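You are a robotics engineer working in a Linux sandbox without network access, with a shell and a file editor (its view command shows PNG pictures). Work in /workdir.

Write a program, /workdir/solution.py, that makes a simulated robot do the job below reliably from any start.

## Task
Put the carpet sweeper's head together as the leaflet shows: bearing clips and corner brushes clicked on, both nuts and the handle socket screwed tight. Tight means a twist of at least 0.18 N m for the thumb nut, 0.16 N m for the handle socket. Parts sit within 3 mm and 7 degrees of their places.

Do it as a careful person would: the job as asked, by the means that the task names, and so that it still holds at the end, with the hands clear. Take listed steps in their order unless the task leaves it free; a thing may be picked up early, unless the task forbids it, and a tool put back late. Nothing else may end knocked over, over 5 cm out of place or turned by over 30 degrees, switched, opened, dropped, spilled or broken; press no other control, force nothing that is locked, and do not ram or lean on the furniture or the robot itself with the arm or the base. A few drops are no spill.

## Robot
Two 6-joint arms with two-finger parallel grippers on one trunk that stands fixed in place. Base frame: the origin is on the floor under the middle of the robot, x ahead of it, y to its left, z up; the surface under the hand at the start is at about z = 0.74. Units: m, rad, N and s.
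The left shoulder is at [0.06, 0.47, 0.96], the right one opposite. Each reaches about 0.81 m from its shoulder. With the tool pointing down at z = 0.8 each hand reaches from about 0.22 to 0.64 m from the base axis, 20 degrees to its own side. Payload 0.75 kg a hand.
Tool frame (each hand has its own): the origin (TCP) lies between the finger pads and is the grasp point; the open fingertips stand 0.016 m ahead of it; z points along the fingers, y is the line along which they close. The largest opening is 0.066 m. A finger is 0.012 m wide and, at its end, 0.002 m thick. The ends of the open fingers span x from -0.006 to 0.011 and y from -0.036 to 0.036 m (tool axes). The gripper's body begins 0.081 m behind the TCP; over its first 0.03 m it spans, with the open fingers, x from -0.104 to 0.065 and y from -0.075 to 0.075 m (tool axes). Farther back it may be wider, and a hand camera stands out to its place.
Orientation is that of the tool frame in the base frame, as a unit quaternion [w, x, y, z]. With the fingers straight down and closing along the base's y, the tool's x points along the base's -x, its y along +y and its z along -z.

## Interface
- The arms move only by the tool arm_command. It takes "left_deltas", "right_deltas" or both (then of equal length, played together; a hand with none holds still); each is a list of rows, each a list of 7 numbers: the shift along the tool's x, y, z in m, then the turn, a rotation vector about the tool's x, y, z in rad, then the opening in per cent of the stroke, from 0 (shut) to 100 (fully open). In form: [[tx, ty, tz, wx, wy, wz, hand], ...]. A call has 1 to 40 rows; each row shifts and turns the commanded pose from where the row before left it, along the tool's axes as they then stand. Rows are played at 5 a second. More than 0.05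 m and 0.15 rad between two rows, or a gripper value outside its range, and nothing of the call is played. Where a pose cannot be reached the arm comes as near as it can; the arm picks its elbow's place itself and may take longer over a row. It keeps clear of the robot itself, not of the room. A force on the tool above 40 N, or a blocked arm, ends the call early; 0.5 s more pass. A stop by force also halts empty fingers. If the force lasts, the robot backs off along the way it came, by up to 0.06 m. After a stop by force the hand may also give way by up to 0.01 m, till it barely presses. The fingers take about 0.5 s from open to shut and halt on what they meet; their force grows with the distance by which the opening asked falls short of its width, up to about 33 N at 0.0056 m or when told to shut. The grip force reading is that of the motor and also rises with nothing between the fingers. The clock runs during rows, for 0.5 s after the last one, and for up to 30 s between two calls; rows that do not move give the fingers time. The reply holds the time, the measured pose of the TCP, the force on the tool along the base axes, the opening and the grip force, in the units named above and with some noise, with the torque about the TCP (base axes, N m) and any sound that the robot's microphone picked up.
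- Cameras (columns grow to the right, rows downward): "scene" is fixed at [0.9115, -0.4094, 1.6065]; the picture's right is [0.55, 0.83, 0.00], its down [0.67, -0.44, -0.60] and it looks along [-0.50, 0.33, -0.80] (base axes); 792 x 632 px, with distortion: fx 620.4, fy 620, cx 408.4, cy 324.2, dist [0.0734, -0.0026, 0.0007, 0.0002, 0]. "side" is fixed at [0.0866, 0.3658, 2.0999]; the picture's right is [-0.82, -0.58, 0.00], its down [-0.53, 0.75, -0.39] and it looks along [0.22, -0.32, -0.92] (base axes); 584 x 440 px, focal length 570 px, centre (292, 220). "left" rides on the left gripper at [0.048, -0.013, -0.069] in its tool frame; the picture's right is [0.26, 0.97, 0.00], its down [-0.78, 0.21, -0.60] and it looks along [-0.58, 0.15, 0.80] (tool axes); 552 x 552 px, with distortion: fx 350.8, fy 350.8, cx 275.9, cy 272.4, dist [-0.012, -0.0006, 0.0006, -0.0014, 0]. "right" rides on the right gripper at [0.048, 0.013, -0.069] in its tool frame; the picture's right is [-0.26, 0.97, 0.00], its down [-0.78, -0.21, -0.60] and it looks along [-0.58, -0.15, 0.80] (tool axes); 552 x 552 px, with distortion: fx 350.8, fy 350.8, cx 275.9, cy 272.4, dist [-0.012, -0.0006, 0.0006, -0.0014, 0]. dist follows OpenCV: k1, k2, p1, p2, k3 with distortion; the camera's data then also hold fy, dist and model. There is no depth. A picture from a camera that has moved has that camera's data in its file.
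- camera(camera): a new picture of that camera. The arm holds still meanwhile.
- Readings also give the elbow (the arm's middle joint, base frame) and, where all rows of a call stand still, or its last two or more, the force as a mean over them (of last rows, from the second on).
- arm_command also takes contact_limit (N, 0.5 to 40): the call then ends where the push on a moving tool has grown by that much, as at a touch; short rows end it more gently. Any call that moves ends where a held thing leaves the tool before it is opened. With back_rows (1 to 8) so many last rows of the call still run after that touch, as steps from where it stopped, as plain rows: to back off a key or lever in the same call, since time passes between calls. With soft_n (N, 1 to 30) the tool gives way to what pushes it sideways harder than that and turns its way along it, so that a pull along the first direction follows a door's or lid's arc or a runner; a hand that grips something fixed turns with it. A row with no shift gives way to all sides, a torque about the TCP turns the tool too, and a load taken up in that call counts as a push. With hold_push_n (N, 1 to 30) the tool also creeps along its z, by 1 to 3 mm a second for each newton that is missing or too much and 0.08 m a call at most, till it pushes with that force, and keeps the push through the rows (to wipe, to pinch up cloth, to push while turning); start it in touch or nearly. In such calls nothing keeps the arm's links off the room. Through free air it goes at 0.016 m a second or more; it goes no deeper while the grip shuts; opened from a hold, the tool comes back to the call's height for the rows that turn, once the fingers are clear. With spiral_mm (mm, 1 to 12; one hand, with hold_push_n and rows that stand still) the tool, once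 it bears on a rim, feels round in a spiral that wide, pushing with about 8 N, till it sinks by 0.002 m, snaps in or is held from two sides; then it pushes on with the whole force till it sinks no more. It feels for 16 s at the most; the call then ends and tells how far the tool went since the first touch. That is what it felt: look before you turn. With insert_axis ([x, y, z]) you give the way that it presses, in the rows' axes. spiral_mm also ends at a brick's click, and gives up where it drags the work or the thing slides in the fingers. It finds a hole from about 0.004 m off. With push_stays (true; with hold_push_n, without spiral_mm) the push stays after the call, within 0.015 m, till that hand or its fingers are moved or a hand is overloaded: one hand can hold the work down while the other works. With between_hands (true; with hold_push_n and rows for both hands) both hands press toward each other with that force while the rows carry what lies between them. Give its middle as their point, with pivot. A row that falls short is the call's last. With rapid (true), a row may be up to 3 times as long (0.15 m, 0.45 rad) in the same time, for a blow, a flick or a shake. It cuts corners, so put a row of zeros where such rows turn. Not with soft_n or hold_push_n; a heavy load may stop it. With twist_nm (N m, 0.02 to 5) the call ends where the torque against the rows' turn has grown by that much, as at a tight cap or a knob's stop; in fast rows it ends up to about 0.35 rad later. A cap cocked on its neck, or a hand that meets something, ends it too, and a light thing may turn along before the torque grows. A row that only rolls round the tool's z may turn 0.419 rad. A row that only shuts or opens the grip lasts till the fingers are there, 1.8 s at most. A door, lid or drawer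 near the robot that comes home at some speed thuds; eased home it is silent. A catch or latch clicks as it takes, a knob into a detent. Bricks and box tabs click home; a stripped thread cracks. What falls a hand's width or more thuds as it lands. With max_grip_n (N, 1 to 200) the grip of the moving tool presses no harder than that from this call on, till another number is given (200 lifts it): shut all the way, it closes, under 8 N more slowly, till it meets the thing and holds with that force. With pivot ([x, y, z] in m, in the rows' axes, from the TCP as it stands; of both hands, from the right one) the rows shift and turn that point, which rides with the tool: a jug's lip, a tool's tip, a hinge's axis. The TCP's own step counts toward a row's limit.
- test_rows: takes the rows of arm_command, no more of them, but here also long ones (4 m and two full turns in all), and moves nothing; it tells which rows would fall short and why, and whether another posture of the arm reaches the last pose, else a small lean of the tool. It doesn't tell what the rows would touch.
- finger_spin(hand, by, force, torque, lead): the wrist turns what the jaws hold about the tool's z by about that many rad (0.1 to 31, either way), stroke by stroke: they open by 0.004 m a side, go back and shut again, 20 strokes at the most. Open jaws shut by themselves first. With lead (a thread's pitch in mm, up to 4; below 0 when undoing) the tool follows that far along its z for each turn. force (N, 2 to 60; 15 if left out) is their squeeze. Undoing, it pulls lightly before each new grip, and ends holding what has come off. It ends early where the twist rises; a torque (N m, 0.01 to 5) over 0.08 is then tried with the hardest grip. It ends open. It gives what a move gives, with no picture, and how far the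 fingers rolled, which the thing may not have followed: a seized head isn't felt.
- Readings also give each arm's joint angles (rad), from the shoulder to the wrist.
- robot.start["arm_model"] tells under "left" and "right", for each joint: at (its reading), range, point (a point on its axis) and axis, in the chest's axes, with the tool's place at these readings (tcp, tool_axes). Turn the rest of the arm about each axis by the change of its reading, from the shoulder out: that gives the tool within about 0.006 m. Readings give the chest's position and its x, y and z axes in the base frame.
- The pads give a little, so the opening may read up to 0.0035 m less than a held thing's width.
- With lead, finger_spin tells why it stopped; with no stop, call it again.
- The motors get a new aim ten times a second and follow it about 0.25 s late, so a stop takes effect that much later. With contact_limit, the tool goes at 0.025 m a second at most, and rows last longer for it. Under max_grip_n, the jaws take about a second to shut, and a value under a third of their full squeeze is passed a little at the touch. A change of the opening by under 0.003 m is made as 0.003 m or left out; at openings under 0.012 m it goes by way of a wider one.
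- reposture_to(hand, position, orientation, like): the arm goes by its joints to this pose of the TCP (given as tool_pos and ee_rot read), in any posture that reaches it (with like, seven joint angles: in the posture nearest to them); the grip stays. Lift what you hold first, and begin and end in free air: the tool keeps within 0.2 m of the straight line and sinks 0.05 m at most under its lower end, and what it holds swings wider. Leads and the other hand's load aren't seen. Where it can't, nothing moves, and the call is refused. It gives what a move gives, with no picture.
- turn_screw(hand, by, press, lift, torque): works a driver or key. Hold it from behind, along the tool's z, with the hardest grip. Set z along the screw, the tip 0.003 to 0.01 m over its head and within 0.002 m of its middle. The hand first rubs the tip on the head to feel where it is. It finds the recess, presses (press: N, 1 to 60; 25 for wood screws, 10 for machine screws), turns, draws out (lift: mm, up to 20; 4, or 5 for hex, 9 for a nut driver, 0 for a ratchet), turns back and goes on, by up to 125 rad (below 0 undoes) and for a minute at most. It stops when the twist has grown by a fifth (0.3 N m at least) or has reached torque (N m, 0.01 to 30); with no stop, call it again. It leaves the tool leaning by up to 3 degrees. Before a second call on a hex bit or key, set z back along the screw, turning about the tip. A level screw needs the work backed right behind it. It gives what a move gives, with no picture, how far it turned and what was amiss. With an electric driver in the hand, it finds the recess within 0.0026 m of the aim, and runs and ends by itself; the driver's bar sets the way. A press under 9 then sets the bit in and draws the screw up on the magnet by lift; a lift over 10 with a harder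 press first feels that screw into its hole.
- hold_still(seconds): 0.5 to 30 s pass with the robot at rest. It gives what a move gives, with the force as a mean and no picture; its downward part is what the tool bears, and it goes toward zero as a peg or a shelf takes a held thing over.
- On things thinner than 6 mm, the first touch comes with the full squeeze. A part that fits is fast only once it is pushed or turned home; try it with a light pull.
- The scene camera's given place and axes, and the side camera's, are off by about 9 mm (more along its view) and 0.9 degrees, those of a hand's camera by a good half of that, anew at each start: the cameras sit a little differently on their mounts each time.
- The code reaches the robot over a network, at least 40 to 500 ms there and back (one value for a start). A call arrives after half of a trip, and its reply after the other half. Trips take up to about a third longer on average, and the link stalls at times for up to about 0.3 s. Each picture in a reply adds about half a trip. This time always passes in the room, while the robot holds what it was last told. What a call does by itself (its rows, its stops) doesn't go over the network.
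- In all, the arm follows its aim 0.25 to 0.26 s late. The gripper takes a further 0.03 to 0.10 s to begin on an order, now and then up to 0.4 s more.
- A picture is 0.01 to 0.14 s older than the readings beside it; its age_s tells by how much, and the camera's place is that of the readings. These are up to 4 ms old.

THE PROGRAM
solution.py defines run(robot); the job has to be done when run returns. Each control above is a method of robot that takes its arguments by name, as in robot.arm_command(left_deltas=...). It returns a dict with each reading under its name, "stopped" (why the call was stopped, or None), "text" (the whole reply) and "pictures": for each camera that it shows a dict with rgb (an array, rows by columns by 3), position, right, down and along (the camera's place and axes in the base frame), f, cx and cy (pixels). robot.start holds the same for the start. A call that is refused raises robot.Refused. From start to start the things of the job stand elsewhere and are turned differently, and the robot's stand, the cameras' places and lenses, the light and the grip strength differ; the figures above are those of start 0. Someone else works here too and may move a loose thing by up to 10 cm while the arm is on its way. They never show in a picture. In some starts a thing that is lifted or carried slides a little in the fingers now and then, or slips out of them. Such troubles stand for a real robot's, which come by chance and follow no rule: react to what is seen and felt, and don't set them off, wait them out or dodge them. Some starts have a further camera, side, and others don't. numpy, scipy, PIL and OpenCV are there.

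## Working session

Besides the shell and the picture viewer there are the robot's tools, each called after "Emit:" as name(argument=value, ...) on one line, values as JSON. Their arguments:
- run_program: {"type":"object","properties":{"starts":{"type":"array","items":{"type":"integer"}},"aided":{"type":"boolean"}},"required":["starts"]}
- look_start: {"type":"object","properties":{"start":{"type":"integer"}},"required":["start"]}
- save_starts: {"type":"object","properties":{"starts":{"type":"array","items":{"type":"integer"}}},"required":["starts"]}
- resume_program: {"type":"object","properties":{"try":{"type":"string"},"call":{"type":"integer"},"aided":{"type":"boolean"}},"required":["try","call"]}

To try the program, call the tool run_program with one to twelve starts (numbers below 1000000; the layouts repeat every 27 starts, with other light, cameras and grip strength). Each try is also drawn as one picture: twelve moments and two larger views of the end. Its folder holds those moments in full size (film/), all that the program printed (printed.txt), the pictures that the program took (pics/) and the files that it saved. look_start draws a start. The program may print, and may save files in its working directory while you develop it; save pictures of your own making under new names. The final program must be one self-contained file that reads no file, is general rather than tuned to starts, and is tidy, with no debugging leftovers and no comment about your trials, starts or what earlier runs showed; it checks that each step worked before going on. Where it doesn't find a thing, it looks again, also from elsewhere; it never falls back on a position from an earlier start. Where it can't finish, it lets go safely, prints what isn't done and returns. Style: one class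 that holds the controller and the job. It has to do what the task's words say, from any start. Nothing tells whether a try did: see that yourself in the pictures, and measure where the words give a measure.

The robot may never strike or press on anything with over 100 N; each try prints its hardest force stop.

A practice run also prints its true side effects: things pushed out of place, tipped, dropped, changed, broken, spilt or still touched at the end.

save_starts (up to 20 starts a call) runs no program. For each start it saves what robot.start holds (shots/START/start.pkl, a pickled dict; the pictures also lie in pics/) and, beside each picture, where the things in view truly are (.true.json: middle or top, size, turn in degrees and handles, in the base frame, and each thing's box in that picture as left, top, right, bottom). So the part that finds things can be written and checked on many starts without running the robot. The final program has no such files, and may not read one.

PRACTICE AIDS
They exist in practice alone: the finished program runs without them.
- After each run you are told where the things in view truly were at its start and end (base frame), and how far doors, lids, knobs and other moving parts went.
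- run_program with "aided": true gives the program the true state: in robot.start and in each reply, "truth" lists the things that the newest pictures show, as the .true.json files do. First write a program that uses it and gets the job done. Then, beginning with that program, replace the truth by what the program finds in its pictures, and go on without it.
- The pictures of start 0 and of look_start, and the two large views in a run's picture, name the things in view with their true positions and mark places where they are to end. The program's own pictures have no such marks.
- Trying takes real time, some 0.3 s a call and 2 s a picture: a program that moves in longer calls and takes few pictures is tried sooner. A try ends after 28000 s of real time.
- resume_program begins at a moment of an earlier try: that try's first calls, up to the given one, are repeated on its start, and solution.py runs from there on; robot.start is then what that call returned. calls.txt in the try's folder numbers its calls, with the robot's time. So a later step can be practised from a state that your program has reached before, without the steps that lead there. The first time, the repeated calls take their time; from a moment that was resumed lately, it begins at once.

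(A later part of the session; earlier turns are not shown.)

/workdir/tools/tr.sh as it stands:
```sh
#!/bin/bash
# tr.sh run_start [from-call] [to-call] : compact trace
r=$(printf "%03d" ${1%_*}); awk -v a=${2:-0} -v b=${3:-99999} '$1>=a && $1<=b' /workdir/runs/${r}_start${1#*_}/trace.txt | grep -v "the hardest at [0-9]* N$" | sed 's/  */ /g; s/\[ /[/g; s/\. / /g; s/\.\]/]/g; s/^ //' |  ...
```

Emit:
run_program(starts=[102,103,104,105,106,107,108,109,110,111,112,113], aided=true)

```text
start 102: the program ran to its end; ended at 2618 s after 1428 calls; force stops 0; side effects: none; picture: runs/038_start102/film.png
truly, at the start (base frame, m): brush roller middle [0.67, -0.285, 0.773], turned 0.0 degrees; sweeper wheel middle [0.579, -0.195, 0.773], turned 0.0 degrees; sweeper wheel middle [0.579, -0.253, 0.773], turned 0.0 degrees; fluff pan middle [0.472, 0.365, 0.771], turned -90.0 degrees; brush comb middle [0.465, 0.185, 0.771], turned -90.0 degrees; sweeper wheel middle [0.579, -0.311, 0.773], turned 0.0 degrees; sweeper wheel middle [0.579, -0.369, 0.773], turned 0.0 degrees; fluff pan middle [0.402, 0.365, 0.771], turned -90.0 degrees; brush comb middle [0.405, 0.185, 0.771], turned -90.0 degrees; sweeper hood middle [0.62, 0.325, 0.772], turned -90.0 degrees; handle yoke middle [0.465, -0.035, 0.775], turned 0.0 degrees; bearing clip middle [0.484, -0.23, 0.752], turned -34.0 degrees; corner brush middle [0.39, -0.292, 0.759], turned -70.0 degrees; thumb nut middle [0.361, 0.003, 0.749], turned 79.0 degrees; bearing clip middle [0.724, -0.259, 0.752], turned -106.0 degrees; corner brush middle [0.503, -0.307, 0.759], turned -155.0 degrees
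truly, at the end (base frame, m): brush roller middle [0.484, -0.363, 0.788], turned -37.0 degrees; sweeper wheel middle [0.4, -0.364, 0.773], turned -7.0 degrees; sweeper wheel middle [0.393, -0.421, 0.773], turned -7.0 degrees; fluff pan middle [0.36, 0.205, 0.771], turned -97.0 degrees; brush comb middle [0.331, 0.027, 0.771], turned -97.0 degrees; sweeper wheel middle [0.386, -0.479, 0.773], turned -7.0 degrees; sweeper wheel middle [0.379, -0.536, 0.773], turned -7.0 degrees; fluff pan middle [0.29, 0.213, 0.771], turned -97.0 degrees; brush comb middle [0.272, 0.034, 0.771], turned -97.0 degrees; sweeper hood middle [0.502, 0.148, 0.772], turned -97.0 degrees; handle yoke middle [0.305, -0.191, 0.775], turned -7.0 degrees; bearing clip middle [0.301, -0.387, 0.752], turned -47.0 degrees; corner brush middle [0.327, -0.329, 0.759], turned 119.0 degrees; thumb nut middle [0.405, -0.314, 0.755], turned -79.0 degrees; bearing clip middle [0.536, -0.444, 0.752], turned -123.0 degrees; corner brush middle [0.311, -0.466, 0.759], turned -162.0 degrees
Setback: dropped.
Setback: the roller is not to be found.
Setback: the roller is not to be found.
Setback: the roller is not to be found.
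Setback: the roller is not to be found.
Setback: the roller is not to be found.

start 103: the program ran to its end; ended at 2419 s after 1392 calls; force stops 0; side effects: none; picture: runs/038_start103/film.png
truly, at the start (base frame, m): brush roller middle [0.62, -0.285, 0.773], turned 0.0 degrees; sweeper wheel middle [0.529, -0.195, 0.773], turned 0.0 degrees; sweeper wheel middle [0.529, -0.253, 0.773], turned 0.0 degrees; fluff pan middle [0.432, 0.421, 0.771], turned 83.0 degrees; brush comb middle [0.415, 0.185, 0.771], turned -90.0 degrees; sweeper wheel middle [0.529, -0.311, 0.773], turned 0.0 degrees; sweeper wheel middle [0.529, -0.369, 0.773], turned 0.0 degrees; fluff pan middle [0.334, 0.354, 0.771], turned 58.0 degrees; brush comb middle [0.355, 0.185, 0.771], turned -90.0 degrees; sweeper hood middle [0.57, 0.325, 0.772], turned -90.0 degrees; handle yoke middle [0.415, -0.035, 0.775], turned 0.0 degrees; bearing clip middle [0.471, -0.219, 0.752], turned -47.0 degrees; corner brush middle [0.354, -0.281, 0.759], turned 113.0 degrees; thumb nut middle [0.311, 0.18, 0.749], turned 140.0 degrees; bearing clip middle [0.471, -0.254, 0.752], turned -58.0 degrees; corner brush middle [0.371, -0.364, 0.759], turned 133.0 degrees
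truly, at the end (base frame, m): brush roller middle [0.475, -0.463, 0.773], turned -7.0 degrees; sweeper wheel middle [0.429, -0.229, 0.787], turned -19.0 degrees; sweeper wheel middle [0.389, -0.421, 0.773], turned -7.0 degrees; fluff pan middle [0.492, 0.005, 0.771], turned 173.0 degrees; brush comb middle [0.327, 0.028, 0.771], turned -97.0 degrees; sweeper wheel middle [0.382, -0.478, 0.773], turned -7.0 degrees; sweeper wheel middle [0.375, -0.536, 0.773], turned -7.0 degrees; fluff pan middle [0.323, 0.131, 0.771], turned 173.0 degrees; brush comb middle [0.267, 0.035, 0.771], turned -97.0 degrees; sweeper hood middle [0.497, 0.149, 0.772], turned -97.0 degrees; handle yoke middle [0.301, -0.191, 0.775], turned -7.0 degrees; bearing clip middle [0.335, -0.38, 0.752], turned -57.0 degrees; corner brush middle [0.284, -0.332, 0.759], turned 1.0 degrees; thumb nut middle [0.292, -0.066, 0.755], turned -44.0 degrees; bearing clip middle [0.331, -0.415, 0.752], turned -68.0 degrees; corner brush middle [0.279, -0.507, 0.759], turned 50.0 degrees
Setback: dropped.
Setback: the wheel is not to be found.
Setback: the wheel is not to be found.
Setback: the wheel is not to be found.
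Setback: the wheel is not to be found.

start 104: the program ran to its end; ended at 1030 s after 786 calls; force stops 0; side effects: sweep board is still touched; picture: runs/038_start104/film.png
truly, at the start (base frame, m): brush roller middle [0.62, -0.335, 0.773], turned 0.0 degrees; sweeper wheel middle [0.529, -0.245, 0.773], turned 0.0 degrees; sweeper wheel middle [0.529, -0.303, 0.773], turned 0.0 degrees; fluff pan middle [0.422, 0.315, 0.771], turned -90.0 degrees; brush comb middle [0.415, 0.135, 0.771], turned -90.0 degrees; sweeper wheel middle [0.529, -0.361, 0.773], turned 0.0 degrees; sweeper wheel middle [0.529, -0.419, 0.773], turned 0.0 degrees; fluff pan middle [0.329, 0.322, 0.771], turned 85.0 degrees; brush comb middle [0.355, 0.135, 0.771], turned -90.0 degrees; sweeper hood middle [0.554, 0.257, 0.772], turned 93.0 degrees; handle yoke middle [0.415, -0.085, 0.775], turned 0.0 degrees; bearing clip middle [0.552, -0.195, 0.752], turned 160.0 degrees; corner brush middle [0.335, -0.219, 0.759], turned -90.0 degrees; thumb nut middle [0.337, 0.026, 0.755], turned -64.0 degrees; bearing clip middle [0.395, -0.29, 0.752], turned -180.0 degrees; corner brush middle [0.392, -0.476, 0.756], turned -145.0 degrees
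truly, at the end (base frame, m): brush roller middle [0.617, -0.342, 0.773], turned 1.0 degrees; sweeper wheel middle [0.525, -0.253, 0.773], turned 1.0 degrees; sweeper wheel middle [0.525, -0.311, 0.773], turned 1.0 degrees; fluff pan middle [0.603, -0.034, 0.783], turned -89.0 degrees; brush comb middle [0.526, 0.077, 0.792], turned -82.0 degrees; sweeper wheel middle [0.526, -0.369, 0.773], turned 1.0 degrees; sweeper wheel middle [0.527, -0.427, 0.773], turned 1.0 degrees; fluff pan middle [0.502, -0.034, 0.783], turned 91.0 degrees; brush comb middle [0.346, 0.125, 0.771], turned -89.0 degrees; sweeper hood middle [0.582, 0.212, 0.772], turned 0.0 degrees; handle yoke middle [0.409, -0.094, 0.775], turned 1.0 degrees; bearing clip middle [0.547, -0.203, 0.752], turned 159.0 degrees; corner brush middle [0.449, -0.237, 0.759], turned -151.0 degrees; thumb nut middle [0.451, -0.356, 0.755], turned -171.0 degrees; bearing clip middle [0.391, -0.3, 0.752], turned -140.0 degrees; corner brush middle [0.378, -0.365, 0.759], turned -10.0 degrees
Setback: dropped.
Setback: dropped.
Setback: dropped.
Setback: dropped.
Setback: no way to bring the comb to its seat.
Setback: no way to bring the comb to its seat.
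Setback: no way to bring the comb to its seat.
Setback: no way to bring the comb to its seat.
Setback: no way to bring the comb to its seat.
Setback: no way to bring the comb to its seat.

start 105: the program ran to its end; ended at 588 s after 376 calls; force stops 0; side effects: none; picture: runs/038_start105/film.png
truly, at the start (base frame, m): brush roller middle [0.67, -0.335, 0.773], turned 0.0 degrees; sweeper wheel middle [0.579, -0.245, 0.773], turned 0.0 degrees; sweeper wheel middle [0.579, -0.303, 0.773], turned 0.0 degrees; fluff pan middle [0.472, 0.315, 0.771], turned -90.0 degrees; brush comb middle [0.465, 0.135, 0.771], turned -90.0 degrees; sweeper wheel middle [0.579, -0.361, 0.773], turned 0.0 degrees; sweeper wheel middle [0.579, -0.419, 0.773], turned 0.0 degrees; fluff pan middle [0.402, 0.315, 0.771], turned -90.0 degrees; brush comb middle [0.405, 0.135, 0.771], turned -90.0 degrees; sweeper hood middle [0.62, 0.275, 0.772], turned -90.0 degrees; handle yoke middle [0.464, -0.066, 0.775], turned -1.0 degrees; bearing clip middle [0.511, -0.218, 0.752], turned -145.0 degrees; corner brush middle [0.405, -0.222, 0.759], turned 123.0 degrees; thumb nut middle [0.403, 0.029, 0.755], turned -176.0 degrees; bearing clip middle [0.453, -0.275, 0.752], turned 73.0 degrees; corner brush middle [0.418, -0.381, 0.759], turned -37.0 degrees
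truly, at the end (base frame, m): brush roller middle [0.527, -0.511, 0.773], turned -1.0 degrees; sweeper wheel middle [0.438, -0.42, 0.773], turned -1.0 degrees; sweeper wheel middle [0.438, -0.478, 0.773], turned -1.0 degrees; fluff pan middle [0.34, 0.142, 0.771], turned -91.0 degrees; brush comb middle [0.33, -0.038, 0.771], turned -91.0 degrees; sweeper wheel middle [0.437, -0.536, 0.773], turned -1.0 degrees; sweeper wheel middle [0.436, -0.594, 0.773], turned -1.0 degrees; fluff pan middle [0.27, 0.143, 0.771], turned -91.0 degrees; brush comb middle [0.27, -0.037, 0.771], turned -91.0 degrees; sweeper hood middle [0.488, 0.1, 0.772], turned -91.0 degrees; handle yoke middle [0.325, -0.239, 0.775], turned -2.0 degrees; bearing clip middle [0.474, -0.129, 0.79], turned 90.0 degrees; corner brush middle [0.395, -0.072, 0.774], turned -97.0 degrees; thumb nut middle [0.266, -0.143, 0.755], turned -177.0 degrees; bearing clip middle [0.312, -0.448, 0.752], turned 80.0 degrees; corner brush middle [0.391, -0.326, 0.774], turned -86.0 degrees
Setback: dropped.
Setback: dropped.
Setback: the brush lies otherwise than it seemed.
Setback: dropped.

start 106: the program ran to its end; ended at 840 s after 570 calls; force stops 0; side effects: none; picture: runs/038_start106/film.png
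truly, at the start (base frame, m): brush roller middle [0.57, -0.335, 0.773], turned 0.0 degrees; sweeper wheel middle [0.479, -0.245, 0.773], turned 0.0 degrees; sweeper wheel middle [0.479, -0.303, 0.773], turned 0.0 degrees; fluff pan middle [0.372, 0.315, 0.771], turned -90.0 degrees; brush comb middle [0.365, 0.135, 0.771], turned -90.0 degrees; sweeper wheel middle [0.479, -0.361, 0.773], turned 0.0 degrees; sweeper wheel middle [0.479, -0.419, 0.773], turned 0.0 degrees; fluff pan middle [0.302, 0.315, 0.771], turned -90.0 degrees; brush comb middle [0.305, 0.135, 0.771], turned -90.0 degrees; sweeper hood middle [0.52, 0.275, 0.772], turned -90.0 degrees; handle yoke middle [0.365, -0.085, 0.775], turned 0.0 degrees; bearing clip middle [0.361, -0.237, 0.752], turned -174.0 degrees; corner brush middle [0.364, -0.471, 0.757], turned 100.0 degrees; thumb nut middle [0.305, -0.015, 0.755], turned -90.0 degrees; bearing clip middle [0.53, -0.2, 0.752], turned 114.0 degrees; corner brush middle [0.425, -0.474, 0.756], turned -110.0 degrees
truly, at the end (base frame, m): brush roller middle [0.537, -0.51, 0.773], turned 0.0 degrees; sweeper wheel middle [0.447, -0.419, 0.773], turned 0.0 degrees; sweeper wheel middle [0.447, -0.477, 0.773], turned 0.0 degrees; fluff pan middle [0.344, 0.141, 0.771], turned -90.0 degrees; brush comb middle [0.336, -0.039, 0.771], turned -90.0 degrees; sweeper wheel middle [0.446, -0.535, 0.773], turned 0.0 degrees; sweeper wheel middle [0.446, -0.593, 0.773], turned 0.0 degrees; fluff pan middle [0.274, 0.142, 0.771], turned -90.0 degrees; brush comb middle [0.276, -0.038, 0.771], turned -90.0 degrees; sweeper hood middle [0.479, -0.199, 0.799], turned -91.0 degrees; handle yoke middle [0.479, -0.2, 0.841], turned 89.0 degrees; bearing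 clip middle [0.34, -0.425, 0.752], turned -144.0 degrees; corner brush middle [0.362, -0.537, 0.759], turned -125.0 degrees; thumb nut middle [0.559, -0.201, 0.839], turned 59.0 degrees; bearing clip middle [0.498, -0.375, 0.752], turned 113.0 degrees; corner brush middle [0.299, -0.48, 0.759], turned 56.0 degrees
Setback: dropped.
Setback: the hood lies otherwise than it seemed.
Setback: dropped.
Setback: dropped.
Setback: dropped.

start 107: the program ran to its end; ended at 2559 s after 1438 calls; force stops 0; side effects: none; picture: runs/038_start107/film.png
truly, at the start (base frame, m): brush roller middle [0.62, -0.335, 0.773], turned 0.0 degrees; sweeper wheel middle [0.529, -0.245, 0.773], turned 0.0 degrees; sweeper wheel middle [0.529, -0.303, 0.773], turned 0.0 degrees; fluff pan middle [0.422, 0.315, 0.771], turned -90.0 degrees; brush comb middle [0.415, 0.135, 0.771], turned -90.0 degrees; sweeper wheel middle [0.529, -0.361, 0.773], turned 0.0 degrees; sweeper wheel middle [0.529, -0.419, 0.773], turned 0.0 degrees; fluff pan middle [0.352, 0.315, 0.771], turned -90.0 degrees; brush comb middle [0.355, 0.135, 0.771], turned -90.0 degrees; sweeper hood middle [0.585, 0.307, 0.772], turned 95.0 degrees; handle yoke middle [0.415, -0.085, 0.775], turned 0.0 degrees; bearing clip middle [0.423, -0.308, 0.752], turned -42.0 degrees; corner brush middle [0.357, -0.191, 0.759], turned -1.0 degrees; thumb nut middle [0.301, 0.036, 0.747], turned -31.0 degrees; bearing clip middle [0.478, -0.268, 0.752], turned -25.0 degrees; corner brush middle [0.465, -0.402, 0.759], turned 5.0 degrees
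truly, at the end (base frame, m): brush roller middle [0.531, -0.515, 0.773], turned -1.0 degrees; sweeper wheel middle [0.598, -0.477, 0.755], turned -127.0 degrees; sweeper wheel middle [0.506, -0.256, 0.78], turned 44.0 degrees; fluff pan middle [0.342, 0.138, 0.771], turned -91.0 degrees; brush comb middle [0.332, -0.042, 0.771], turned -91.0 degrees; sweeper wheel middle [0.44, -0.54, 0.773], turned -1.0 degrees; sweeper wheel middle [0.439, -0.598, 0.773], turned -1.0 degrees; fluff pan middle [0.272, 0.139, 0.771], turned -91.0 degrees; brush comb middle [0.272, -0.041, 0.771], turned -91.0 degrees; sweeper hood middle [0.505, 0.128, 0.772], turned 94.0 degrees; handle yoke middle [0.329, -0.262, 0.775], turned -1.0 degrees; bearing clip middle [0.334, -0.485, 0.752], turned -44.0 degrees; corner brush middle [0.27, -0.367, 0.759], turned -2.0 degrees; thumb nut middle [0.503, -0.375, 0.755], turned -170.0 degrees; bearing clip middle [0.474, -0.276, 0.79], turned 90.0 degrees; corner brush middle [0.366, -0.579, 0.759], turned 4.0 degrees
Setback: dropped.
Setback: dropped.
Setback: the wheel is not to be found.
Setback: dropped.
Setback: the wheel is not to be found.
Setback: the wheel is not to be found.

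start 108: the program ran to its end; ended at 2598 s after 1595 calls; force stops 0; side effects: none; picture: runs/038_start108/film.png
truly, at the start (base frame, m): brush roller middle [0.62, -0.335, 0.773], turned 0.0 degrees; sweeper wheel middle [0.529, -0.245, 0.773], turned 0.0 degrees; sweeper wheel middle [0.529, -0.303, 0.773], turned 0.0 degrees; fluff pan middle [0.422, 0.353, 0.771], turned -74.0 degrees; brush comb middle [0.415, 0.135, 0.771], turned -90.0 degrees; sweeper wheel middle [0.529, -0.361, 0.773], turned 0.0 degrees; sweeper wheel middle [0.529, -0.419, 0.773], turned 0.0 degrees; fluff pan middle [0.352, 0.315, 0.771], turned -90.0 degrees; brush comb middle [0.355, 0.135, 0.771], turned -90.0 degrees; sweeper hood middle [0.57, 0.275, 0.772], turned -90.0 degrees; handle yoke middle [0.415, -0.085, 0.775], turned 0.0 degrees; bearing clip middle [0.4, -0.324, 0.752], turned -68.0 degrees; corner brush middle [0.381, -0.243, 0.759], turned -104.0 degrees; thumb nut middle [0.314, 0.085, 0.752], turned 154.0 degrees; bearing clip middle [0.453, -0.189, 0.752], turned 113.0 degrees; corner brush middle [0.392, -0.46, 0.759], turned 90.0 degrees
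truly, at the end (base frame, m): brush roller middle [0.525, -0.47, 0.788], turned 41.0 degrees; sweeper wheel middle [0.436, -0.422, 0.773], turned -2.0 degrees; sweeper wheel middle [0.434, -0.48, 0.773], turned -2.0 degrees; fluff pan middle [0.344, 0.179, 0.771], turned -76.0 degrees; brush comb middle [0.331, -0.039, 0.771], turned -92.0 degrees; sweeper wheel middle [0.433, -0.538, 0.773], turned -2.0 degrees; sweeper wheel middle [0.431, -0.596, 0.773], turned -2.0 degrees; fluff pan middle [0.309, 0.063, 0.771], turned 178.0 degrees; brush comb middle [0.271, -0.037, 0.771], turned -92.0 degrees; sweeper hood middle [0.49, 0.097, 0.772], turned -92.0 degrees; handle yoke middle [0.326, -0.259, 0.775], turned -2.0 degrees; bearing clip middle [0.304, -0.497, 0.752], turned -72.0 degrees; corner brush middle [0.287, -0.416, 0.759], turned -106.0 degrees; thumb nut middle [0.278, -0.255, 0.755], turned -110.0 degrees; bearing clip middle [0.361, -0.364, 0.752], turned 114.0 degrees; corner brush middle [0.36, -0.442, 0.759], turned -46.0 degrees
Setback: dropped.
Setback: the roller is not to be found.
Setback: the roller is not to be found.
Setback: the roller is not to be found.
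Setback: the roller is not to be found.
Setback: the roller is not to be found.
Setback: the roller is not to be found.

start 109: the program ran to its end; ended at 2449 s after 1472 calls; force stops 0; side effects: none; picture: runs/038_start109/film.png
truly, at the start (base frame, m): brush roller middle [0.62, -0.285, 0.773], turned 0.0 degrees; sweeper wheel middle [0.529, -0.195, 0.773], turned 0.0 degrees; sweeper wheel middle [0.529, -0.253, 0.773], turned 0.0 degrees; fluff pan middle [0.36, 0.315, 0.771], turned -180.0 degrees; brush comb middle [0.415, 0.185, 0.771], turned -90.0 degrees; sweeper wheel middle [0.529, -0.311, 0.773], turned 0.0 degrees; sweeper wheel middle [0.529, -0.369, 0.773], turned 0.0 degrees; fluff pan middle [0.363, 0.452, 0.771], turned 97.0 degrees; brush comb middle [0.355, 0.185, 0.771], turned -90.0 degrees; sweeper hood middle [0.57, 0.325, 0.772], turned -90.0 degrees; handle yoke middle [0.415, -0.035, 0.775], turned 0.0 degrees; bearing clip middle [0.672, -0.258, 0.752], turned 76.0 degrees; corner brush middle [0.31, -0.235, 0.756], turned -77.0 degrees; thumb nut middle [0.438, 0.088, 0.755], turned 11.0 degrees; bearing clip middle [0.438, -0.209, 0.752], turned 159.0 degrees; corner brush middle [0.455, -0.349, 0.759], turned 84.0 degrees
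truly, at the end (base frame, m): brush roller middle [0.46, -0.465, 0.773], turned -8.0 degrees; sweeper wheel middle [0.397, -0.199, 0.781], turned 124.0 degrees; sweeper wheel middle [0.376, -0.421, 0.773], turned -8.0 degrees; fluff pan middle [0.327, 0.191, 0.771], turned 171.0 degrees; brush comb middle [0.326, 0.029, 0.771], turned -98.0 degrees; sweeper wheel middle [0.367, -0.478, 0.773], turned -8.0 degrees; sweeper wheel middle [0.359, -0.535, 0.773], turned -8.0 degrees; fluff pan middle [0.493, 0.002, 0.771], turned 172.0 degrees; brush comb middle [0.266, 0.038, 0.771], turned -98.0 degrees; sweeper hood middle [0.499, 0.145, 0.772], turned -98.0 degrees; handle yoke middle [0.294, -0.188, 0.775], turned -8.0 degrees; bearing clip middle [0.516, -0.446, 0.752], turned 71.0 degrees; corner brush middle [0.429, -0.31, 0.759], turned 87.0 degrees; thumb nut middle [0.335, -0.07, 0.755], turned 3.0 degrees; bearing clip middle [0.292, -0.364, 0.752], turned 152.0 degrees; corner brush middle [0.288, -0.505, 0.759], turned 76.0 degrees
Setback: dropped.
Setback: the wheel is not to be found.
Setback: the wheel is not to be found.
Setback: the wheel is not to be found.
Setback: the wheel is not to be found.
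Setback: the wheel is not to be found.

start 110: the program ran to its end; ended at 538 s after 352 calls; force stops 8, the hardest at 53 N; side effects: none; picture: runs/038_start110/film.png
truly, at the start (base frame, m): brush roller middle [0.67, -0.335, 0.773], turned 0.0 degrees; sweeper wheel middle [0.579, -0.245, 0.773], turned 0.0 degrees; sweeper wheel middle [0.579, -0.303, 0.773], turned 0.0 degrees; fluff pan middle [0.472, 0.315, 0.771], turned -90.0 degrees; brush comb middle [0.465, 0.135, 0.771], turned -90.0 degrees; sweeper wheel middle [0.579, -0.361, 0.773], turned 0.0 degrees; sweeper wheel middle [0.579, -0.419, 0.773], turned 0.0 degrees; fluff pan middle [0.356, 0.354, 0.768], turned -95.0 degrees; brush comb middle [0.405, 0.135, 0.771], turned -90.0 degrees; sweeper hood middle [0.62, 0.275, 0.772], turned -90.0 degrees; handle yoke middle [0.465, -0.085, 0.775], turned 0.0 degrees; bearing clip middle [0.49, -0.255, 0.762], turned -90.0 degrees; corner brush middle [0.457, -0.387, 0.759], turned 38.0 degrees; thumb nut middle [0.363, -0.063, 0.751], turned 83.0 degrees; bearing clip middle [0.471, -0.228, 0.752], turned 77.0 degrees; corner brush middle [0.417, -0.46, 0.759], turned 13.0 degrees
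truly, at the end (base frame, m): brush roller middle [0.67, -0.336, 0.773], turned 0.0 degrees; sweeper wheel middle [0.58, -0.246, 0.773], turned 0.0 degrees; sweeper wheel middle [0.58, -0.304, 0.773], turned 0.0 degrees; fluff pan middle [0.473, 0.315, 0.771], turned -90.0 degrees; brush comb middle [0.467, 0.131, 0.771], turned -90.0 degrees; sweeper wheel middle [0.58, -0.362, 0.773], turned 0.0 degrees; sweeper wheel middle [0.58, -0.42, 0.773], turned 0.0 degrees; fluff pan middle [0.417, -0.021, 0.771], turned 75.0 degrees; brush comb middle [0.406, 0.135, 0.771], turned -90.0 degrees; sweeper hood middle [0.621, 0.274, 0.772], turned -90.0 degrees; handle yoke middle [0.466, -0.085, 0.775], turned 0.0 degrees; bearing clip middle [0.491, -0.255, 0.762], turned -90.0 degrees; corner brush middle [0.458, -0.387, 0.759], turned 38.0 degrees; thumb nut middle [0.648, -0.195, 0.755], turned -98.0 degrees; bearing clip middle [0.472, -0.228, 0.752], turned 77.0 degrees; corner brush middle [0.505, -0.315, 0.759], turned -76.0 degrees
Setback: the socket is not where it was.
Setback: stopped in row 5 (left hand): the force on the tool passed its limit at 53 N (the readings are from after the stop); the commanded pose is now the measured one.
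Setback: stopped in row 5 (left hand): the force on the tool passed its limit at 50 N (the readings are from after the stop); the commanded pose is now the measured one.
Setback: stopped in row 4 (left hand): the force on the tool passed its limit at 50 N (the readings are from after the stop); the commanded pose is now the measured one.
Setback: stopped in row 5 (left hand): the force on the tool passed its limit at 49 N (the readings are from after the stop); the commanded pose is now the measured one.
Setback: stopped in row 5 (left hand): the force on the tool passed its limit at 51 N (the readings are from after the stop); the commanded pose is now the measured one.
Setback: stopped in row 5 (left hand): the force on the tool passed its limit at 52 N (the readings are from after the stop); the commanded pose is now the measured one.
Setback: stopped in row 5 (left hand): the force on the tool passed its limit at 52 N (the readings are from after the stop); the commanded pose is now the measured one.

start 111: the program ran to its end; ended at 673 s after 381 calls; force stops 0; side effects: none; picture: runs/038_start111/film.png
truly, at the start (base frame, m): brush roller middle [0.57, -0.285, 0.773], turned 0.0 degrees; sweeper wheel middle [0.479, -0.195, 0.773], turned 0.0 degrees; sweeper wheel middle [0.479, -0.253, 0.773], turned 0.0 degrees; fluff pan middle [0.372, 0.365, 0.771], turned -90.0 degrees; brush comb middle [0.365, 0.185, 0.771], turned -90.0 degrees; sweeper wheel middle [0.479, -0.311, 0.773], turned 0.0 degrees; sweeper wheel middle [0.479, -0.369, 0.773], turned 0.0 degrees; fluff pan middle [0.302, 0.365, 0.771], turned -90.0 degrees; brush comb middle [0.305, 0.185, 0.771], turned -90.0 degrees; sweeper hood middle [0.52, 0.325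, 0.772], turned -90.0 degrees; handle yoke middle [0.365, -0.035, 0.775], turned 0.0 degrees; bearing clip middle [0.426, -0.182, 0.752], turned 175.0 degrees; corner brush middle [0.295, -0.294, 0.759], turned 25.0 degrees; thumb nut middle [0.272, 0.041, 0.755], turned -177.0 degrees; bearing clip middle [0.587, -0.16, 0.752], turned 63.0 degrees; corner brush middle [0.277, -0.386, 0.759], turned 114.0 degrees
truly, at the end (base frame, m): brush roller middle [0.473, -0.462, 0.773], turned -6.0 degrees; sweeper wheel middle [0.393, -0.363, 0.773], turned -6.0 degrees; sweeper wheel middle [0.387, -0.421, 0.773], turned -6.0 degrees; fluff pan middle [0.366, 0.173, 0.771], turned -96.0 degrees; brush comb middle [0.32, 0.027, 0.771], turned -96.0 degrees; sweeper wheel middle [0.381, -0.478, 0.773], turned -6.0 degrees; sweeper wheel middle [0.375, -0.536, 0.773], turned -6.0 degrees; fluff pan middle [0.277, 0.213, 0.771], turned -96.0 degrees; brush comb middle [0.26, 0.034, 0.771], turned -96.0 degrees; sweeper hood middle [0.489, 0.15, 0.772], turned -96.0 degrees; handle yoke middle [0.297, -0.192, 0.775], turned -6.0 degrees; bearing clip middle [0.341, -0.344, 0.752], turned 169.0 degrees; corner brush middle [0.382, -0.013, 0.774], turned 135.0 degrees; thumb nut middle [0.421, -0.308, 0.755], turned 175.0 degrees; bearing clip middle [0.455, -0.077, 0.79], turned -96.0 degrees; corner brush middle [0.355, -0.266, 0.774], turned 58.0 degrees
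Setback: dropped.
Setback: dropped.
Setback: dropped.

start 112: the program ran to its end; ended at 2341 s after 1283 calls; force stops 0; side effects: none; picture: runs/038_start112/film.png
truly, at the start (base frame, m): brush roller middle [0.67, -0.285, 0.773], turned 0.0 degrees; sweeper wheel middle [0.579, -0.195, 0.773], turned 0.0 degrees; sweeper wheel middle [0.579, -0.253, 0.773], turned 0.0 degrees; fluff pan middle [0.46, 0.403, 0.771], turned 83.0 degrees; brush comb middle [0.465, 0.185, 0.771], turned -90.0 degrees; sweeper wheel middle [0.579, -0.311, 0.773], turned 0.0 degrees; sweeper wheel middle [0.579, -0.369, 0.773], turned 0.0 degrees; fluff pan middle [0.396, 0.356, 0.771], turned 87.0 degrees; brush comb middle [0.405, 0.185, 0.771], turned -90.0 degrees; sweeper hood middle [0.62, 0.325, 0.772], turned -90.0 degrees; handle yoke middle [0.465, -0.035, 0.775], turned 0.0 degrees; bearing clip middle [0.524, -0.143, 0.752], turned 12.0 degrees; corner brush middle [0.389, -0.191, 0.759], turned -169.0 degrees; thumb nut middle [0.361, -0.014, 0.749], turned -30.0 degrees; bearing clip middle [0.701, -0.137, 0.752], turned 133.0 degrees; corner brush middle [0.456, -0.358, 0.759], turned -178.0 degrees
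truly, at the end (base frame, m): brush roller middle [0.483, -0.464, 0.773], turned -5.0 degrees; sweeper wheel middle [0.401, -0.366, 0.773], turned -5.0 degrees; sweeper wheel middle [0.396, -0.424, 0.773], turned -5.0 degrees; fluff pan middle [0.335, 0.24, 0.771], turned 78.0 degrees; brush comb middle [0.32, 0.022, 0.771], turned -95.0 degrees; sweeper wheel middle [0.391, -0.482, 0.773], turned -5.0 degrees; sweeper wheel middle [0.386, -0.54, 0.773], turned -5.0 degrees; fluff pan middle [0.267, 0.199, 0.771], turned 82.0 degrees; brush comb middle [0.26, 0.028, 0.771], turned -95.0 degrees; sweeper hood middle [0.449, -0.151, 0.8], turned -95.0 degrees; handle yoke middle [0.449, -0.151, 0.841], turned 85.0 degrees; bearing clip middle [0.35, -0.31, 0.752], turned 9.0 degrees; corner brush middle [0.299, -0.387, 0.759], turned 94.0 degrees; thumb nut middle [0.281, -0.33, 0.755], turned -36.0 degrees; bearing clip middle [0.527, -0.319, 0.752], turned 135.0 degrees; corner brush middle [0.312, -0.525, 0.759], turned 97.0 degrees
Setback: dropped.
Setback: dropped.
Setback: dropped.
Setback: the nut is not to be found.
Setback: the nut is not to be found.
Setback: the nut is not to be found.

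start 113: the program ran to its end; ended at 931 s after 660 calls; force stops 0; side effects: sweep board is still touched; picture: runs/038_start113/film.png
truly, at the start (base frame, m): brush roller middle [0.62, -0.335, 0.773], turned 0.0 degrees; sweeper wheel middle [0.529, -0.245, 0.773], turned 0.0 degrees; sweeper wheel middle [0.529, -0.303, 0.773], turned 0.0 degrees; fluff pan middle [0.309, 0.149, 0.769], turned -92.0 degrees; brush comb middle [0.415, 0.135, 0.771], turned -90.0 degrees; sweeper wheel middle [0.529, -0.361, 0.773], turned 0.0 degrees; sweeper wheel middle [0.529, -0.419, 0.773], turned 0.0 degrees; fluff pan middle [0.352, 0.315, 0.771], turned -90.0 degrees; brush comb middle [0.355, 0.135, 0.771], turned -90.0 degrees; sweeper hood middle [0.587, 0.321, 0.772], turned -174.0 degrees; handle yoke middle [0.415, -0.085, 0.775], turned 0.0 degrees; bearing clip middle [0.409, -0.209, 0.752], turned 33.0 degrees; corner brush middle [0.362, -0.227, 0.759], turned -111.0 degrees; thumb nut middle [0.424, 0.035, 0.755], turned -90.0 degrees; bearing clip middle [0.59, -0.216, 0.752], turned -69.0 degrees; corner brush middle [0.336, -0.15, 0.759], turned -157.0 degrees
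truly, at the end (base frame, m): brush roller middle [0.539, -0.509, 0.773], turned 0.0 degrees; sweeper wheel middle [0.511, -0.115, 0.775], turned 0.0 degrees; sweeper wheel middle [0.448, -0.477, 0.773], turned 0.0 degrees; fluff pan middle [0.481, -0.195, 0.785], turned 91.0 degrees; brush comb middle [0.333, -0.039, 0.771], turned -90.0 degrees; sweeper wheel middle [0.448, -0.535, 0.773], turned 0.0 degrees; sweeper wheel middle [0.448, -0.593, 0.773], turned 0.0 degrees; fluff pan middle [0.272, 0.142, 0.771], turned -90.0 degrees; brush comb middle [0.273, -0.039, 0.771], turned -90.0 degrees; sweeper hood middle [0.462, 0.08, 0.772], turned 135.0 degrees; handle yoke middle [0.334, -0.259, 0.775], turned 0.0 degrees; bearing clip middle [0.328, -0.383, 0.752], turned 27.0 degrees; corner brush middle [0.281, -0.401, 0.759], turned -111.0 degrees; thumb nut middle [0.343, -0.139, 0.755], turned -90.0 degrees; bearing clip middle [0.478, -0.271, 0.79], turned 90.0 degrees; corner brush middle [0.302, -0.569, 0.759], turned 126.0 degrees
Setback: dropped.
Setback: dropped.
Setback: dropped.
Setback: no way to bring the pan to its seat.
Setback: no way to bring the pan to its seat.
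Setback: no way to bring the pan to its seat.
Setback: no way to bring the pan to its seat.
Setback: no way to bring the pan to its seat.
Setback: no way to bring the pan to its seat.
```

```bash
cd /workdir; W=170 tools/tr.sh 38_110 | grep -n "TROUBLE\|== \|pick\|drag\|!!" | cut -c1-200 | head -40
```

```text
66:85 175 == step 1 call 85
69:85 175 pick pan@[-254 379 20]t13 l>[-194 6 23]
87:103 203 pick socket@[-133 -579 4]t90 r>[-122 -298 12]
89:106 212 TROUBLE the socket is not where it was
100:115 227 pick socket@[-153 -579 4]t90 r>[-178 -298 40]
120:136 268 pick brush@[-193 -435 11]t0 r>[-106 -290 11]
140:156 296 pick nut@[-247 -38 3]t40 r>[38 -170 7]
158:174 326 pick nut@[-239 109 7]t0 r>[-26 -162 7]
175:192 353 == step 2 call 192
185:206 371 !! arm_command stopped in row 5 (left hand): the force on the tool passed its limit at 53 N (the readings are from after the stop)
186:207 372 TROUBLE stopped in row 5 (left hand): the force on the tool passed its limit at 53 N (the readings are from after the stop); the commanded pose is now the measure
201:226 393 !! arm_command stopped in row 5 (left hand): the force on the tool passed its limit at 50 N (the readings are from after the stop)
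202:227 395 TROUBLE stopped in row 5 (left hand): the force on the tool passed its limit at 50 N (the readings are from after the stop); the commanded pose is now the measure
217:246 416 !! arm_command stopped in row 4 (left hand): the force on the tool passed its limit at 50 N (the readings are from after the stop)
218:247 418 TROUBLE stopped in row 4 (left hand): the force on the tool passed its limit at 50 N (the readings are from after the stop); the commanded pose is now the measure
233:266 440 !! arm_command stopped in row 5 (left hand): the force on the tool passed its limit at 49 N (the readings are from after the stop)
234:267 441 TROUBLE stopped in row 5 (left hand): the force on the tool passed its limit at 49 N (the readings are from after the stop); the commanded pose is now the measure
249:286 462 !! arm_command stopped in row 5 (left hand): the force on the tool passed its limit at 51 N (the readings are from after the stop)
250:287 463 TROUBLE stopped in row 5 (left hand): the force on the tool passed its limit at 51 N (the readings are from after the stop); the commanded pose is now the measure
265:306 484 !! arm_command stopped in row 5 (left hand): the force on the tool passed its limit at 52 N (the readings are from after the stop)
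266:307 486 TROUBLE stopped in row 5 (left hand): the force on the tool passed its limit at 52 N (the readings are from after the stop); the commanded pose is now the measure
281:326 507 !! arm_command stopped in row 5 (left hand): the force on the tool passed its limit at 52 N (the readings are from after the stop)
282:327 508 TROUBLE stopped in row 5 (left hand): the force on the tool passed its limit at 52 N (the readings are from after the stop); the commanded pose is now the measure
297:346 529 !! arm_command stopped in row 5 (left hand): the force on the tool passed its limit at 50 N (the readings are from after the stop)
298:347 530 TROUBLE stopped in row 5 (left hand): the force on the tool passed its limit at 50 N (the readings are from after the stop); the commanded pose is now the measure
299:347 530 == FAILED step 3
```

```bash
cd /workdir; for s in 104 105 106 107 111 112 113; do echo == $s; W=130 tools/tr.sh 38_$s | awk '/DROP/{f=1} f' | grep "DROP\|adopt\|== \|plan\|TROUBLE" | grep -v "dropped" | head -26; done | cut -c1-110
```

```text
== 104
232 352 DROP hood@[3 272 83]t15 10 19
244 366 adopt hood [1 269 40] 
244 366 plan pan@[-138 340 23]t0 NONE cpu 0.1
244 366 plan pan@[-138 340 23]t0 l>[-74 238 23] lean 0 0 goal tilt 0 cpu 0.3
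244 366 plan hood@[1 269 41]t10 l>[30 246 24] lean 20 30 goal tilt 0 cpu 0.4
244 366 plan pan@[-138 340 23]t0 l>[-122 294 23] lean 0 0 goal tilt 0 cpu 0.2
262 387 plan pan@[-138 340 23]t0 l>[-122 294 23] lean 0 0 goal tilt 0 cpu 0.2
272 404 DROP pan@[-129 316 114]t0 19 33
284 415 adopt pan [-120 311 22] 
284 415 plan pan@[-120 311 23]t0 l>[-122 294 23] lean 0 0 goal tilt 0 cpu 0.2
304 437 plan pan@[-122 295 23]t0 r>[-202 -58 23] lean 30 30 goal tilt 0 cpu 0.2
323 472 plan pan@[-201 -58 23]t1 r>[51 0 35]SEAT lean 1 0 goal tilt 0 cpu 0.2
344 497 == step 11 call 344
344 497 plan pan@[-195 326 23]t0 l>[-162 270 23] lean 0 0 goal tilt 0 cpu 0.2
355 514 DROP pan@[-184 310 112]t1 6 19
367 527 adopt pan [-184 311 22] 
367 527 plan pan@[-184 311 23]t0 l>[-162 270 23] lean 0 0 goal tilt 0 cpu 0.2
385 550 plan pan@[-162 271 23]t0 r>[-52 0 35]SEAT lean 15 15 goal tilt 0 cpu 0.2
412 591 == step 12 call 412
412 591 plan comb@[-145 160 23]t0 r>[26 0 38]SEAT lean 0 0 goal tilt 0 cpu 0.0
422 605 DROP comb@[-48 87 114]t0 6 12
440 628 adopt comb [-30 112 44] 
440 628 plan comb@[-30 112 44]t81 NONE cpu 0.0
440 628 plan comb@[-30 112 44]t81 NONE cpu 0.0
440 628 plan comb@[-30 112 44]t81 NONE cpu 0.0
440 628 plan comb@[-30 112 44]t81 NONE cpu 0.0
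== 105
138 240 DROP clip@[-114 -186 31]t90 9 40
150 256 adopt clip [-114 -185 4] 
150 256 plan clip@[-114 -185 4]t90 r>[-146 -194 4] lean 0 0 goal tilt 90 cpu 7.6
168 292 plan clip@[-149 -194 4]t90 r>[38 -178 14] lean 45 45 goal tilt 0 cpu 0.7
189 330 plan clip@[39 -177 14]t0 r>[-0 72 42]SEAT lean 0 0 goal tilt 0 cpu 0.7
214 358 == step 5 call 214
214 358 plan brush@[-205 -197 11]t0 r>[-80 126 26]SEAT lean 0 0 goal tilt 0 cpu 1.2
224 373 DROP brush@[-102 -64 150]t0 8 17
240 396 adopt brush [-120 -74 13] 
240 396 plan brush@[-120 -74 13]t60 r>[-138 -186 12] lean 2 0 goal tilt 60 cpu 1.3
259 430 plan brush@[-139 -187 13]t60 r>[-114 -202 20] lean 30 45 goal tilt 45 cpu 1.1
279 461 plan brush@[-114 -201 19]t45 r>[-80 126 26]SEAT lean 30 15 goal tilt 0 cpu 1.0
282 470 adopt brush@[-114 -201 19]t45 [-123 -193 11] 
282 470 TROUBLE the brush lies otherwise than it seemed
284 472 plan brush@[-123 -193 11]t0 r>[-80 126 26]SEAT lean 0 0 goal tilt 0 cpu 1.1
306 499 == step 15 call 306
306 499 plan brush@[-192 -356 11]t0 r>[-81 -128 26]SEAT lean 0 0 goal tilt 0 cpu 1.1
316 515 DROP brush@[-100 -238 69]t0 6 11
328 527 adopt brush [-100 -237 11] 
328 527 plan brush@[-100 -237 11]t0 r>[-80 -128 26]SEAT lean 0 0 goal tilt 0 cpu 1.1
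350 551 == step 16 call 350
376 588 == step 17 call 376
== 106
195 320 DROP hood@[5 280 148]t21 17 44
207 334 adopt hood [16 268 25] 
207 334 plan hood@[16 268 24]t0 l>[-2 246 24] lean 15 15 goal tilt 0 cpu 0.4
227 361 plan hood@[-2 247 24]t0 r>[-0 -0 52]SEAT lean 30 30 goal tilt 0 cpu 0.4
231 371 adopt hood@[-2 247 24]t0 [6 275 25] 
231 371 TROUBLE the hood lies otherwise than it seemed
233 374 plan hood@[6 275 24]t0 r>[-0 -0 52]SEAT lean 45 45 goal tilt 0 cpu 0.4
261 412 == step 18 call 261
261 412 plan yoke@[-145 -60 27]t0 r>[-0 -0 93]SEAT lean 0 0 goal tilt 0 cpu 0.2
271 427 DROP yoke@[-52 -18 146]t0 11 18
286 445 adopt yoke [-41 -14 92] 
286 445 plan yoke@[-41 -14 92]t4 r>[-1 -0 93]SEAT lean 4 0 goal tilt 0 cpu 0.2
308 475 == step 19 call 308
308 475 plan nut@[-205 10 7]t0 r>[79 -0 91]SEAT lean 0 0 goal tilt 0 cpu 0.5
318 490 DROP nut@[-134 32 139]t0 7 21
331 511 adopt nut [-134 33 7] 
331 511 plan nut@[-134 33 7]t0 r>[79 -1 91]SEAT lean 0 0 goal tilt 0 cpu 0.5
448 673 == step 20 call 448
448 673 plan socket@[-190 -192 12]t90 r>[-106 -266 40] lean 30 60 goal tilt 0 cpu 0.8
460 690 DROP socket@[-190 -202 46]t89 3 20
472 702 adopt socket [-199 -175 12] 
472 702 plan socket@[-199 -175 12]t90 r>[-146 -394 40] lean 15 75 goal tilt 0 cpu 0.9
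490 728 plan socket@[-146 -394 40]t0 r>[-1 -0 136]SEAT lean 0 0 goal tilt 0 cpu 0.8
570 840 == step 22 call 570
== 107
156 275 DROP clip@[-82 -202 66]t90 3 14
168 291 adopt clip [-82 -201 4] 
168 291 plan clip@[-82 -201 4]t90 r>[-98 -242 4] lean 0 0 goal tilt 90 cpu 0.8
188 320 plan clip@[-99 -242 4]t90 r>[-90 -186 14] lean 45 45 goal tilt 0 cpu 0.7
208 353 plan clip@[-90 -186 14]t0 r>[-0 -71 42]SEAT lean 0 0 goal tilt 0 cpu 0.7
230 389 == step 6 call 230
230 389 plan wheel@[-30 -220 25]t0 r>[32 85 27]SEAT lean 15 15 goal tilt 0 cpu 0.0
240 406 DROP wheel@[27 -102 151]t10 15 33
527 898 TROUBLE the wheel is not to be found
709 1231 adopt wheel [127 -271 7] 
709 1231 plan wheel@[-30 -278 25]t1 r>[32 85 27]SEAT lean 14 15 goal tilt 0 cpu 0.0
719 1254 DROP wheel@[51 -48 152]t8 21 33
948 1634 TROUBLE the wheel is not to be found
1202 2108 TROUBLE the wheel is not to be found
== 111
183 343 DROP clip@[70 -178 66]t90 6 17
195 358 adopt clip [70 -179 4] 
195 358 plan clip@[70 -179 4]t90 r>[54 -170 4] lean 0 0 goal tilt 90 cpu 7.2
215 394 plan clip@[54 -170 4]t90 r>[54 -162 14] lean 45 45 goal tilt 0 cpu 0.7
234 433 plan clip@[54 -162 14]t0 r>[-0 72 42]SEAT lean 0 0 goal tilt 0 cpu 0.6
259 473 == step 5 call 259
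259 473 plan brush@[-144 -243 11]t0 r>[-80 127 26]SEAT lean 0 0 goal tilt 0 cpu 0.9
271 493 DROP brush@[-124 -220 132]t1 4 18
283 512 adopt brush [-123 -220 11] 
283 512 plan brush@[-123 -220 11]t0 r>[-80 127 26]SEAT lean 0 0 goal tilt 0 cpu 0.9
307 550 == step 15 call 307
307 550 plan brush@[-122 -387 11]t0 r>[-79 -127 26]SEAT lean 0 0 goal tilt 0 cpu 1.0
319 574 DROP brush@[-64 -242 97]t0 7 13
331 590 adopt brush [-63 -239 19] 
331 590 plan brush@[-63 -239 18]t37 r>[-79 -128 26]SEAT lean 22 15 goal tilt 0 cpu 1.0
355 626 == step 16 call 355
381 672 == step 17 call 381
== 112
215 372 DROP hood@[5 287 81]t0 4 15
227 387 adopt hood [5 287 25] 
227 387 plan hood@[5 287 24]t0 l>[-2 246 24] lean 0 0 goal tilt 0 cpu 0.4
245 412 plan hood@[-3 247 24]t1 r>[-0 0 51]SEAT lean 45 45 goal tilt 0 cpu 0.4
271 461 == step 18 call 271
271 461 plan yoke@[-145 -60 27]t0 r>[-0 0 93]SEAT lean 0 0 goal tilt 0 cpu 0.2
281 478 DROP yoke@[-139 -53 141]t1 4 18
293 492 adopt yoke [-138 -53 26] 
293 492 plan yoke@[-138 -53 27]t0 r>[0 -0 93]SEAT lean 0 0 goal tilt 0 cpu 0.2
319 532 == step 19 call 319
319 532 plan nut@[-23 -161 7]t0 r>[80 -1 91]SEAT lean 0 0 goal tilt 0 cpu 0.5
331 554 DROP nut@[44 -78 134]t0 14 27
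629 1112 TROUBLE the nut is not to be found
900 1606 TROUBLE the nut is not to be found
1197 2188 TROUBLE the nut is not to be found
== 113
175 288 DROP clip@[9 -236 100]t90 7 29
187 303 adopt clip [8 -236 4] 
187 303 plan clip@[8 -236 4]t90 r>[46 -178 4] lean 0 0 goal tilt 90 cpu 4.0
207 338 plan clip@[47 -178 4]t90 r>[14 -170 14] lean 45 45 goal tilt 0 cpu 0.7
228 373 plan clip@[14 -169 14]t0 r>[-0 -72 42]SEAT lean 0 0 goal tilt 0 cpu 0.8
249 399 == step 6 call 249
249 399 plan wheel@[-31 -220 25]t0 r>[32 84 27]SEAT lean 15 15 goal tilt 0 cpu 0.0
259 414 DROP wheel@[-26 -212 155]t1 4 33
268 422 adopt wheel [-30 -220 25] 0.0007
268 422 plan wheel@[-30 -220 25]t1 r>[32 84 27]SEAT lean 15 15 goal tilt 0 cpu 0.0
290 449 == step 7 call 290
290 449 plan pan@[-195 7 23]t0 r>[51 -1 35]SEAT lean 0 0 goal tilt 0 cpu 0.2
300 463 DROP pan@[-73 32 167]t1 7 13
312 476 adopt pan [4 2 28] 
312 476 plan pan@[3 4 34]t70 NONE cpu 0.1
312 476 plan pan@[3 4 34]t70 NONE cpu 0.3
312 476 plan pan@[3 4 34]t70 NONE cpu 0.1
312 476 plan pan@[3 4 34]t70 NONE cpu 0.1
312 476 plan pan@[3 4 34]t70 NONE cpu 0.1
312 476 plan pan@[3 4 34]t70 NONE cpu 0.2
312 476 plan pan@[3 4 34]t70 NONE cpu 0.1
312 476 plan pan@[3 4 34]t70 NONE cpu 0.1
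312 476 plan pan@[3 4 34]t70 NONE cpu 0.1
312 476 plan pan@[3 4 34]t70 NONE cpu 0.1
312 476 plan pan@[3 4 34]t70 NONE cpu 0.2
312 476 plan pan@[3 4 34]t70 NONE cpu 0.1
```

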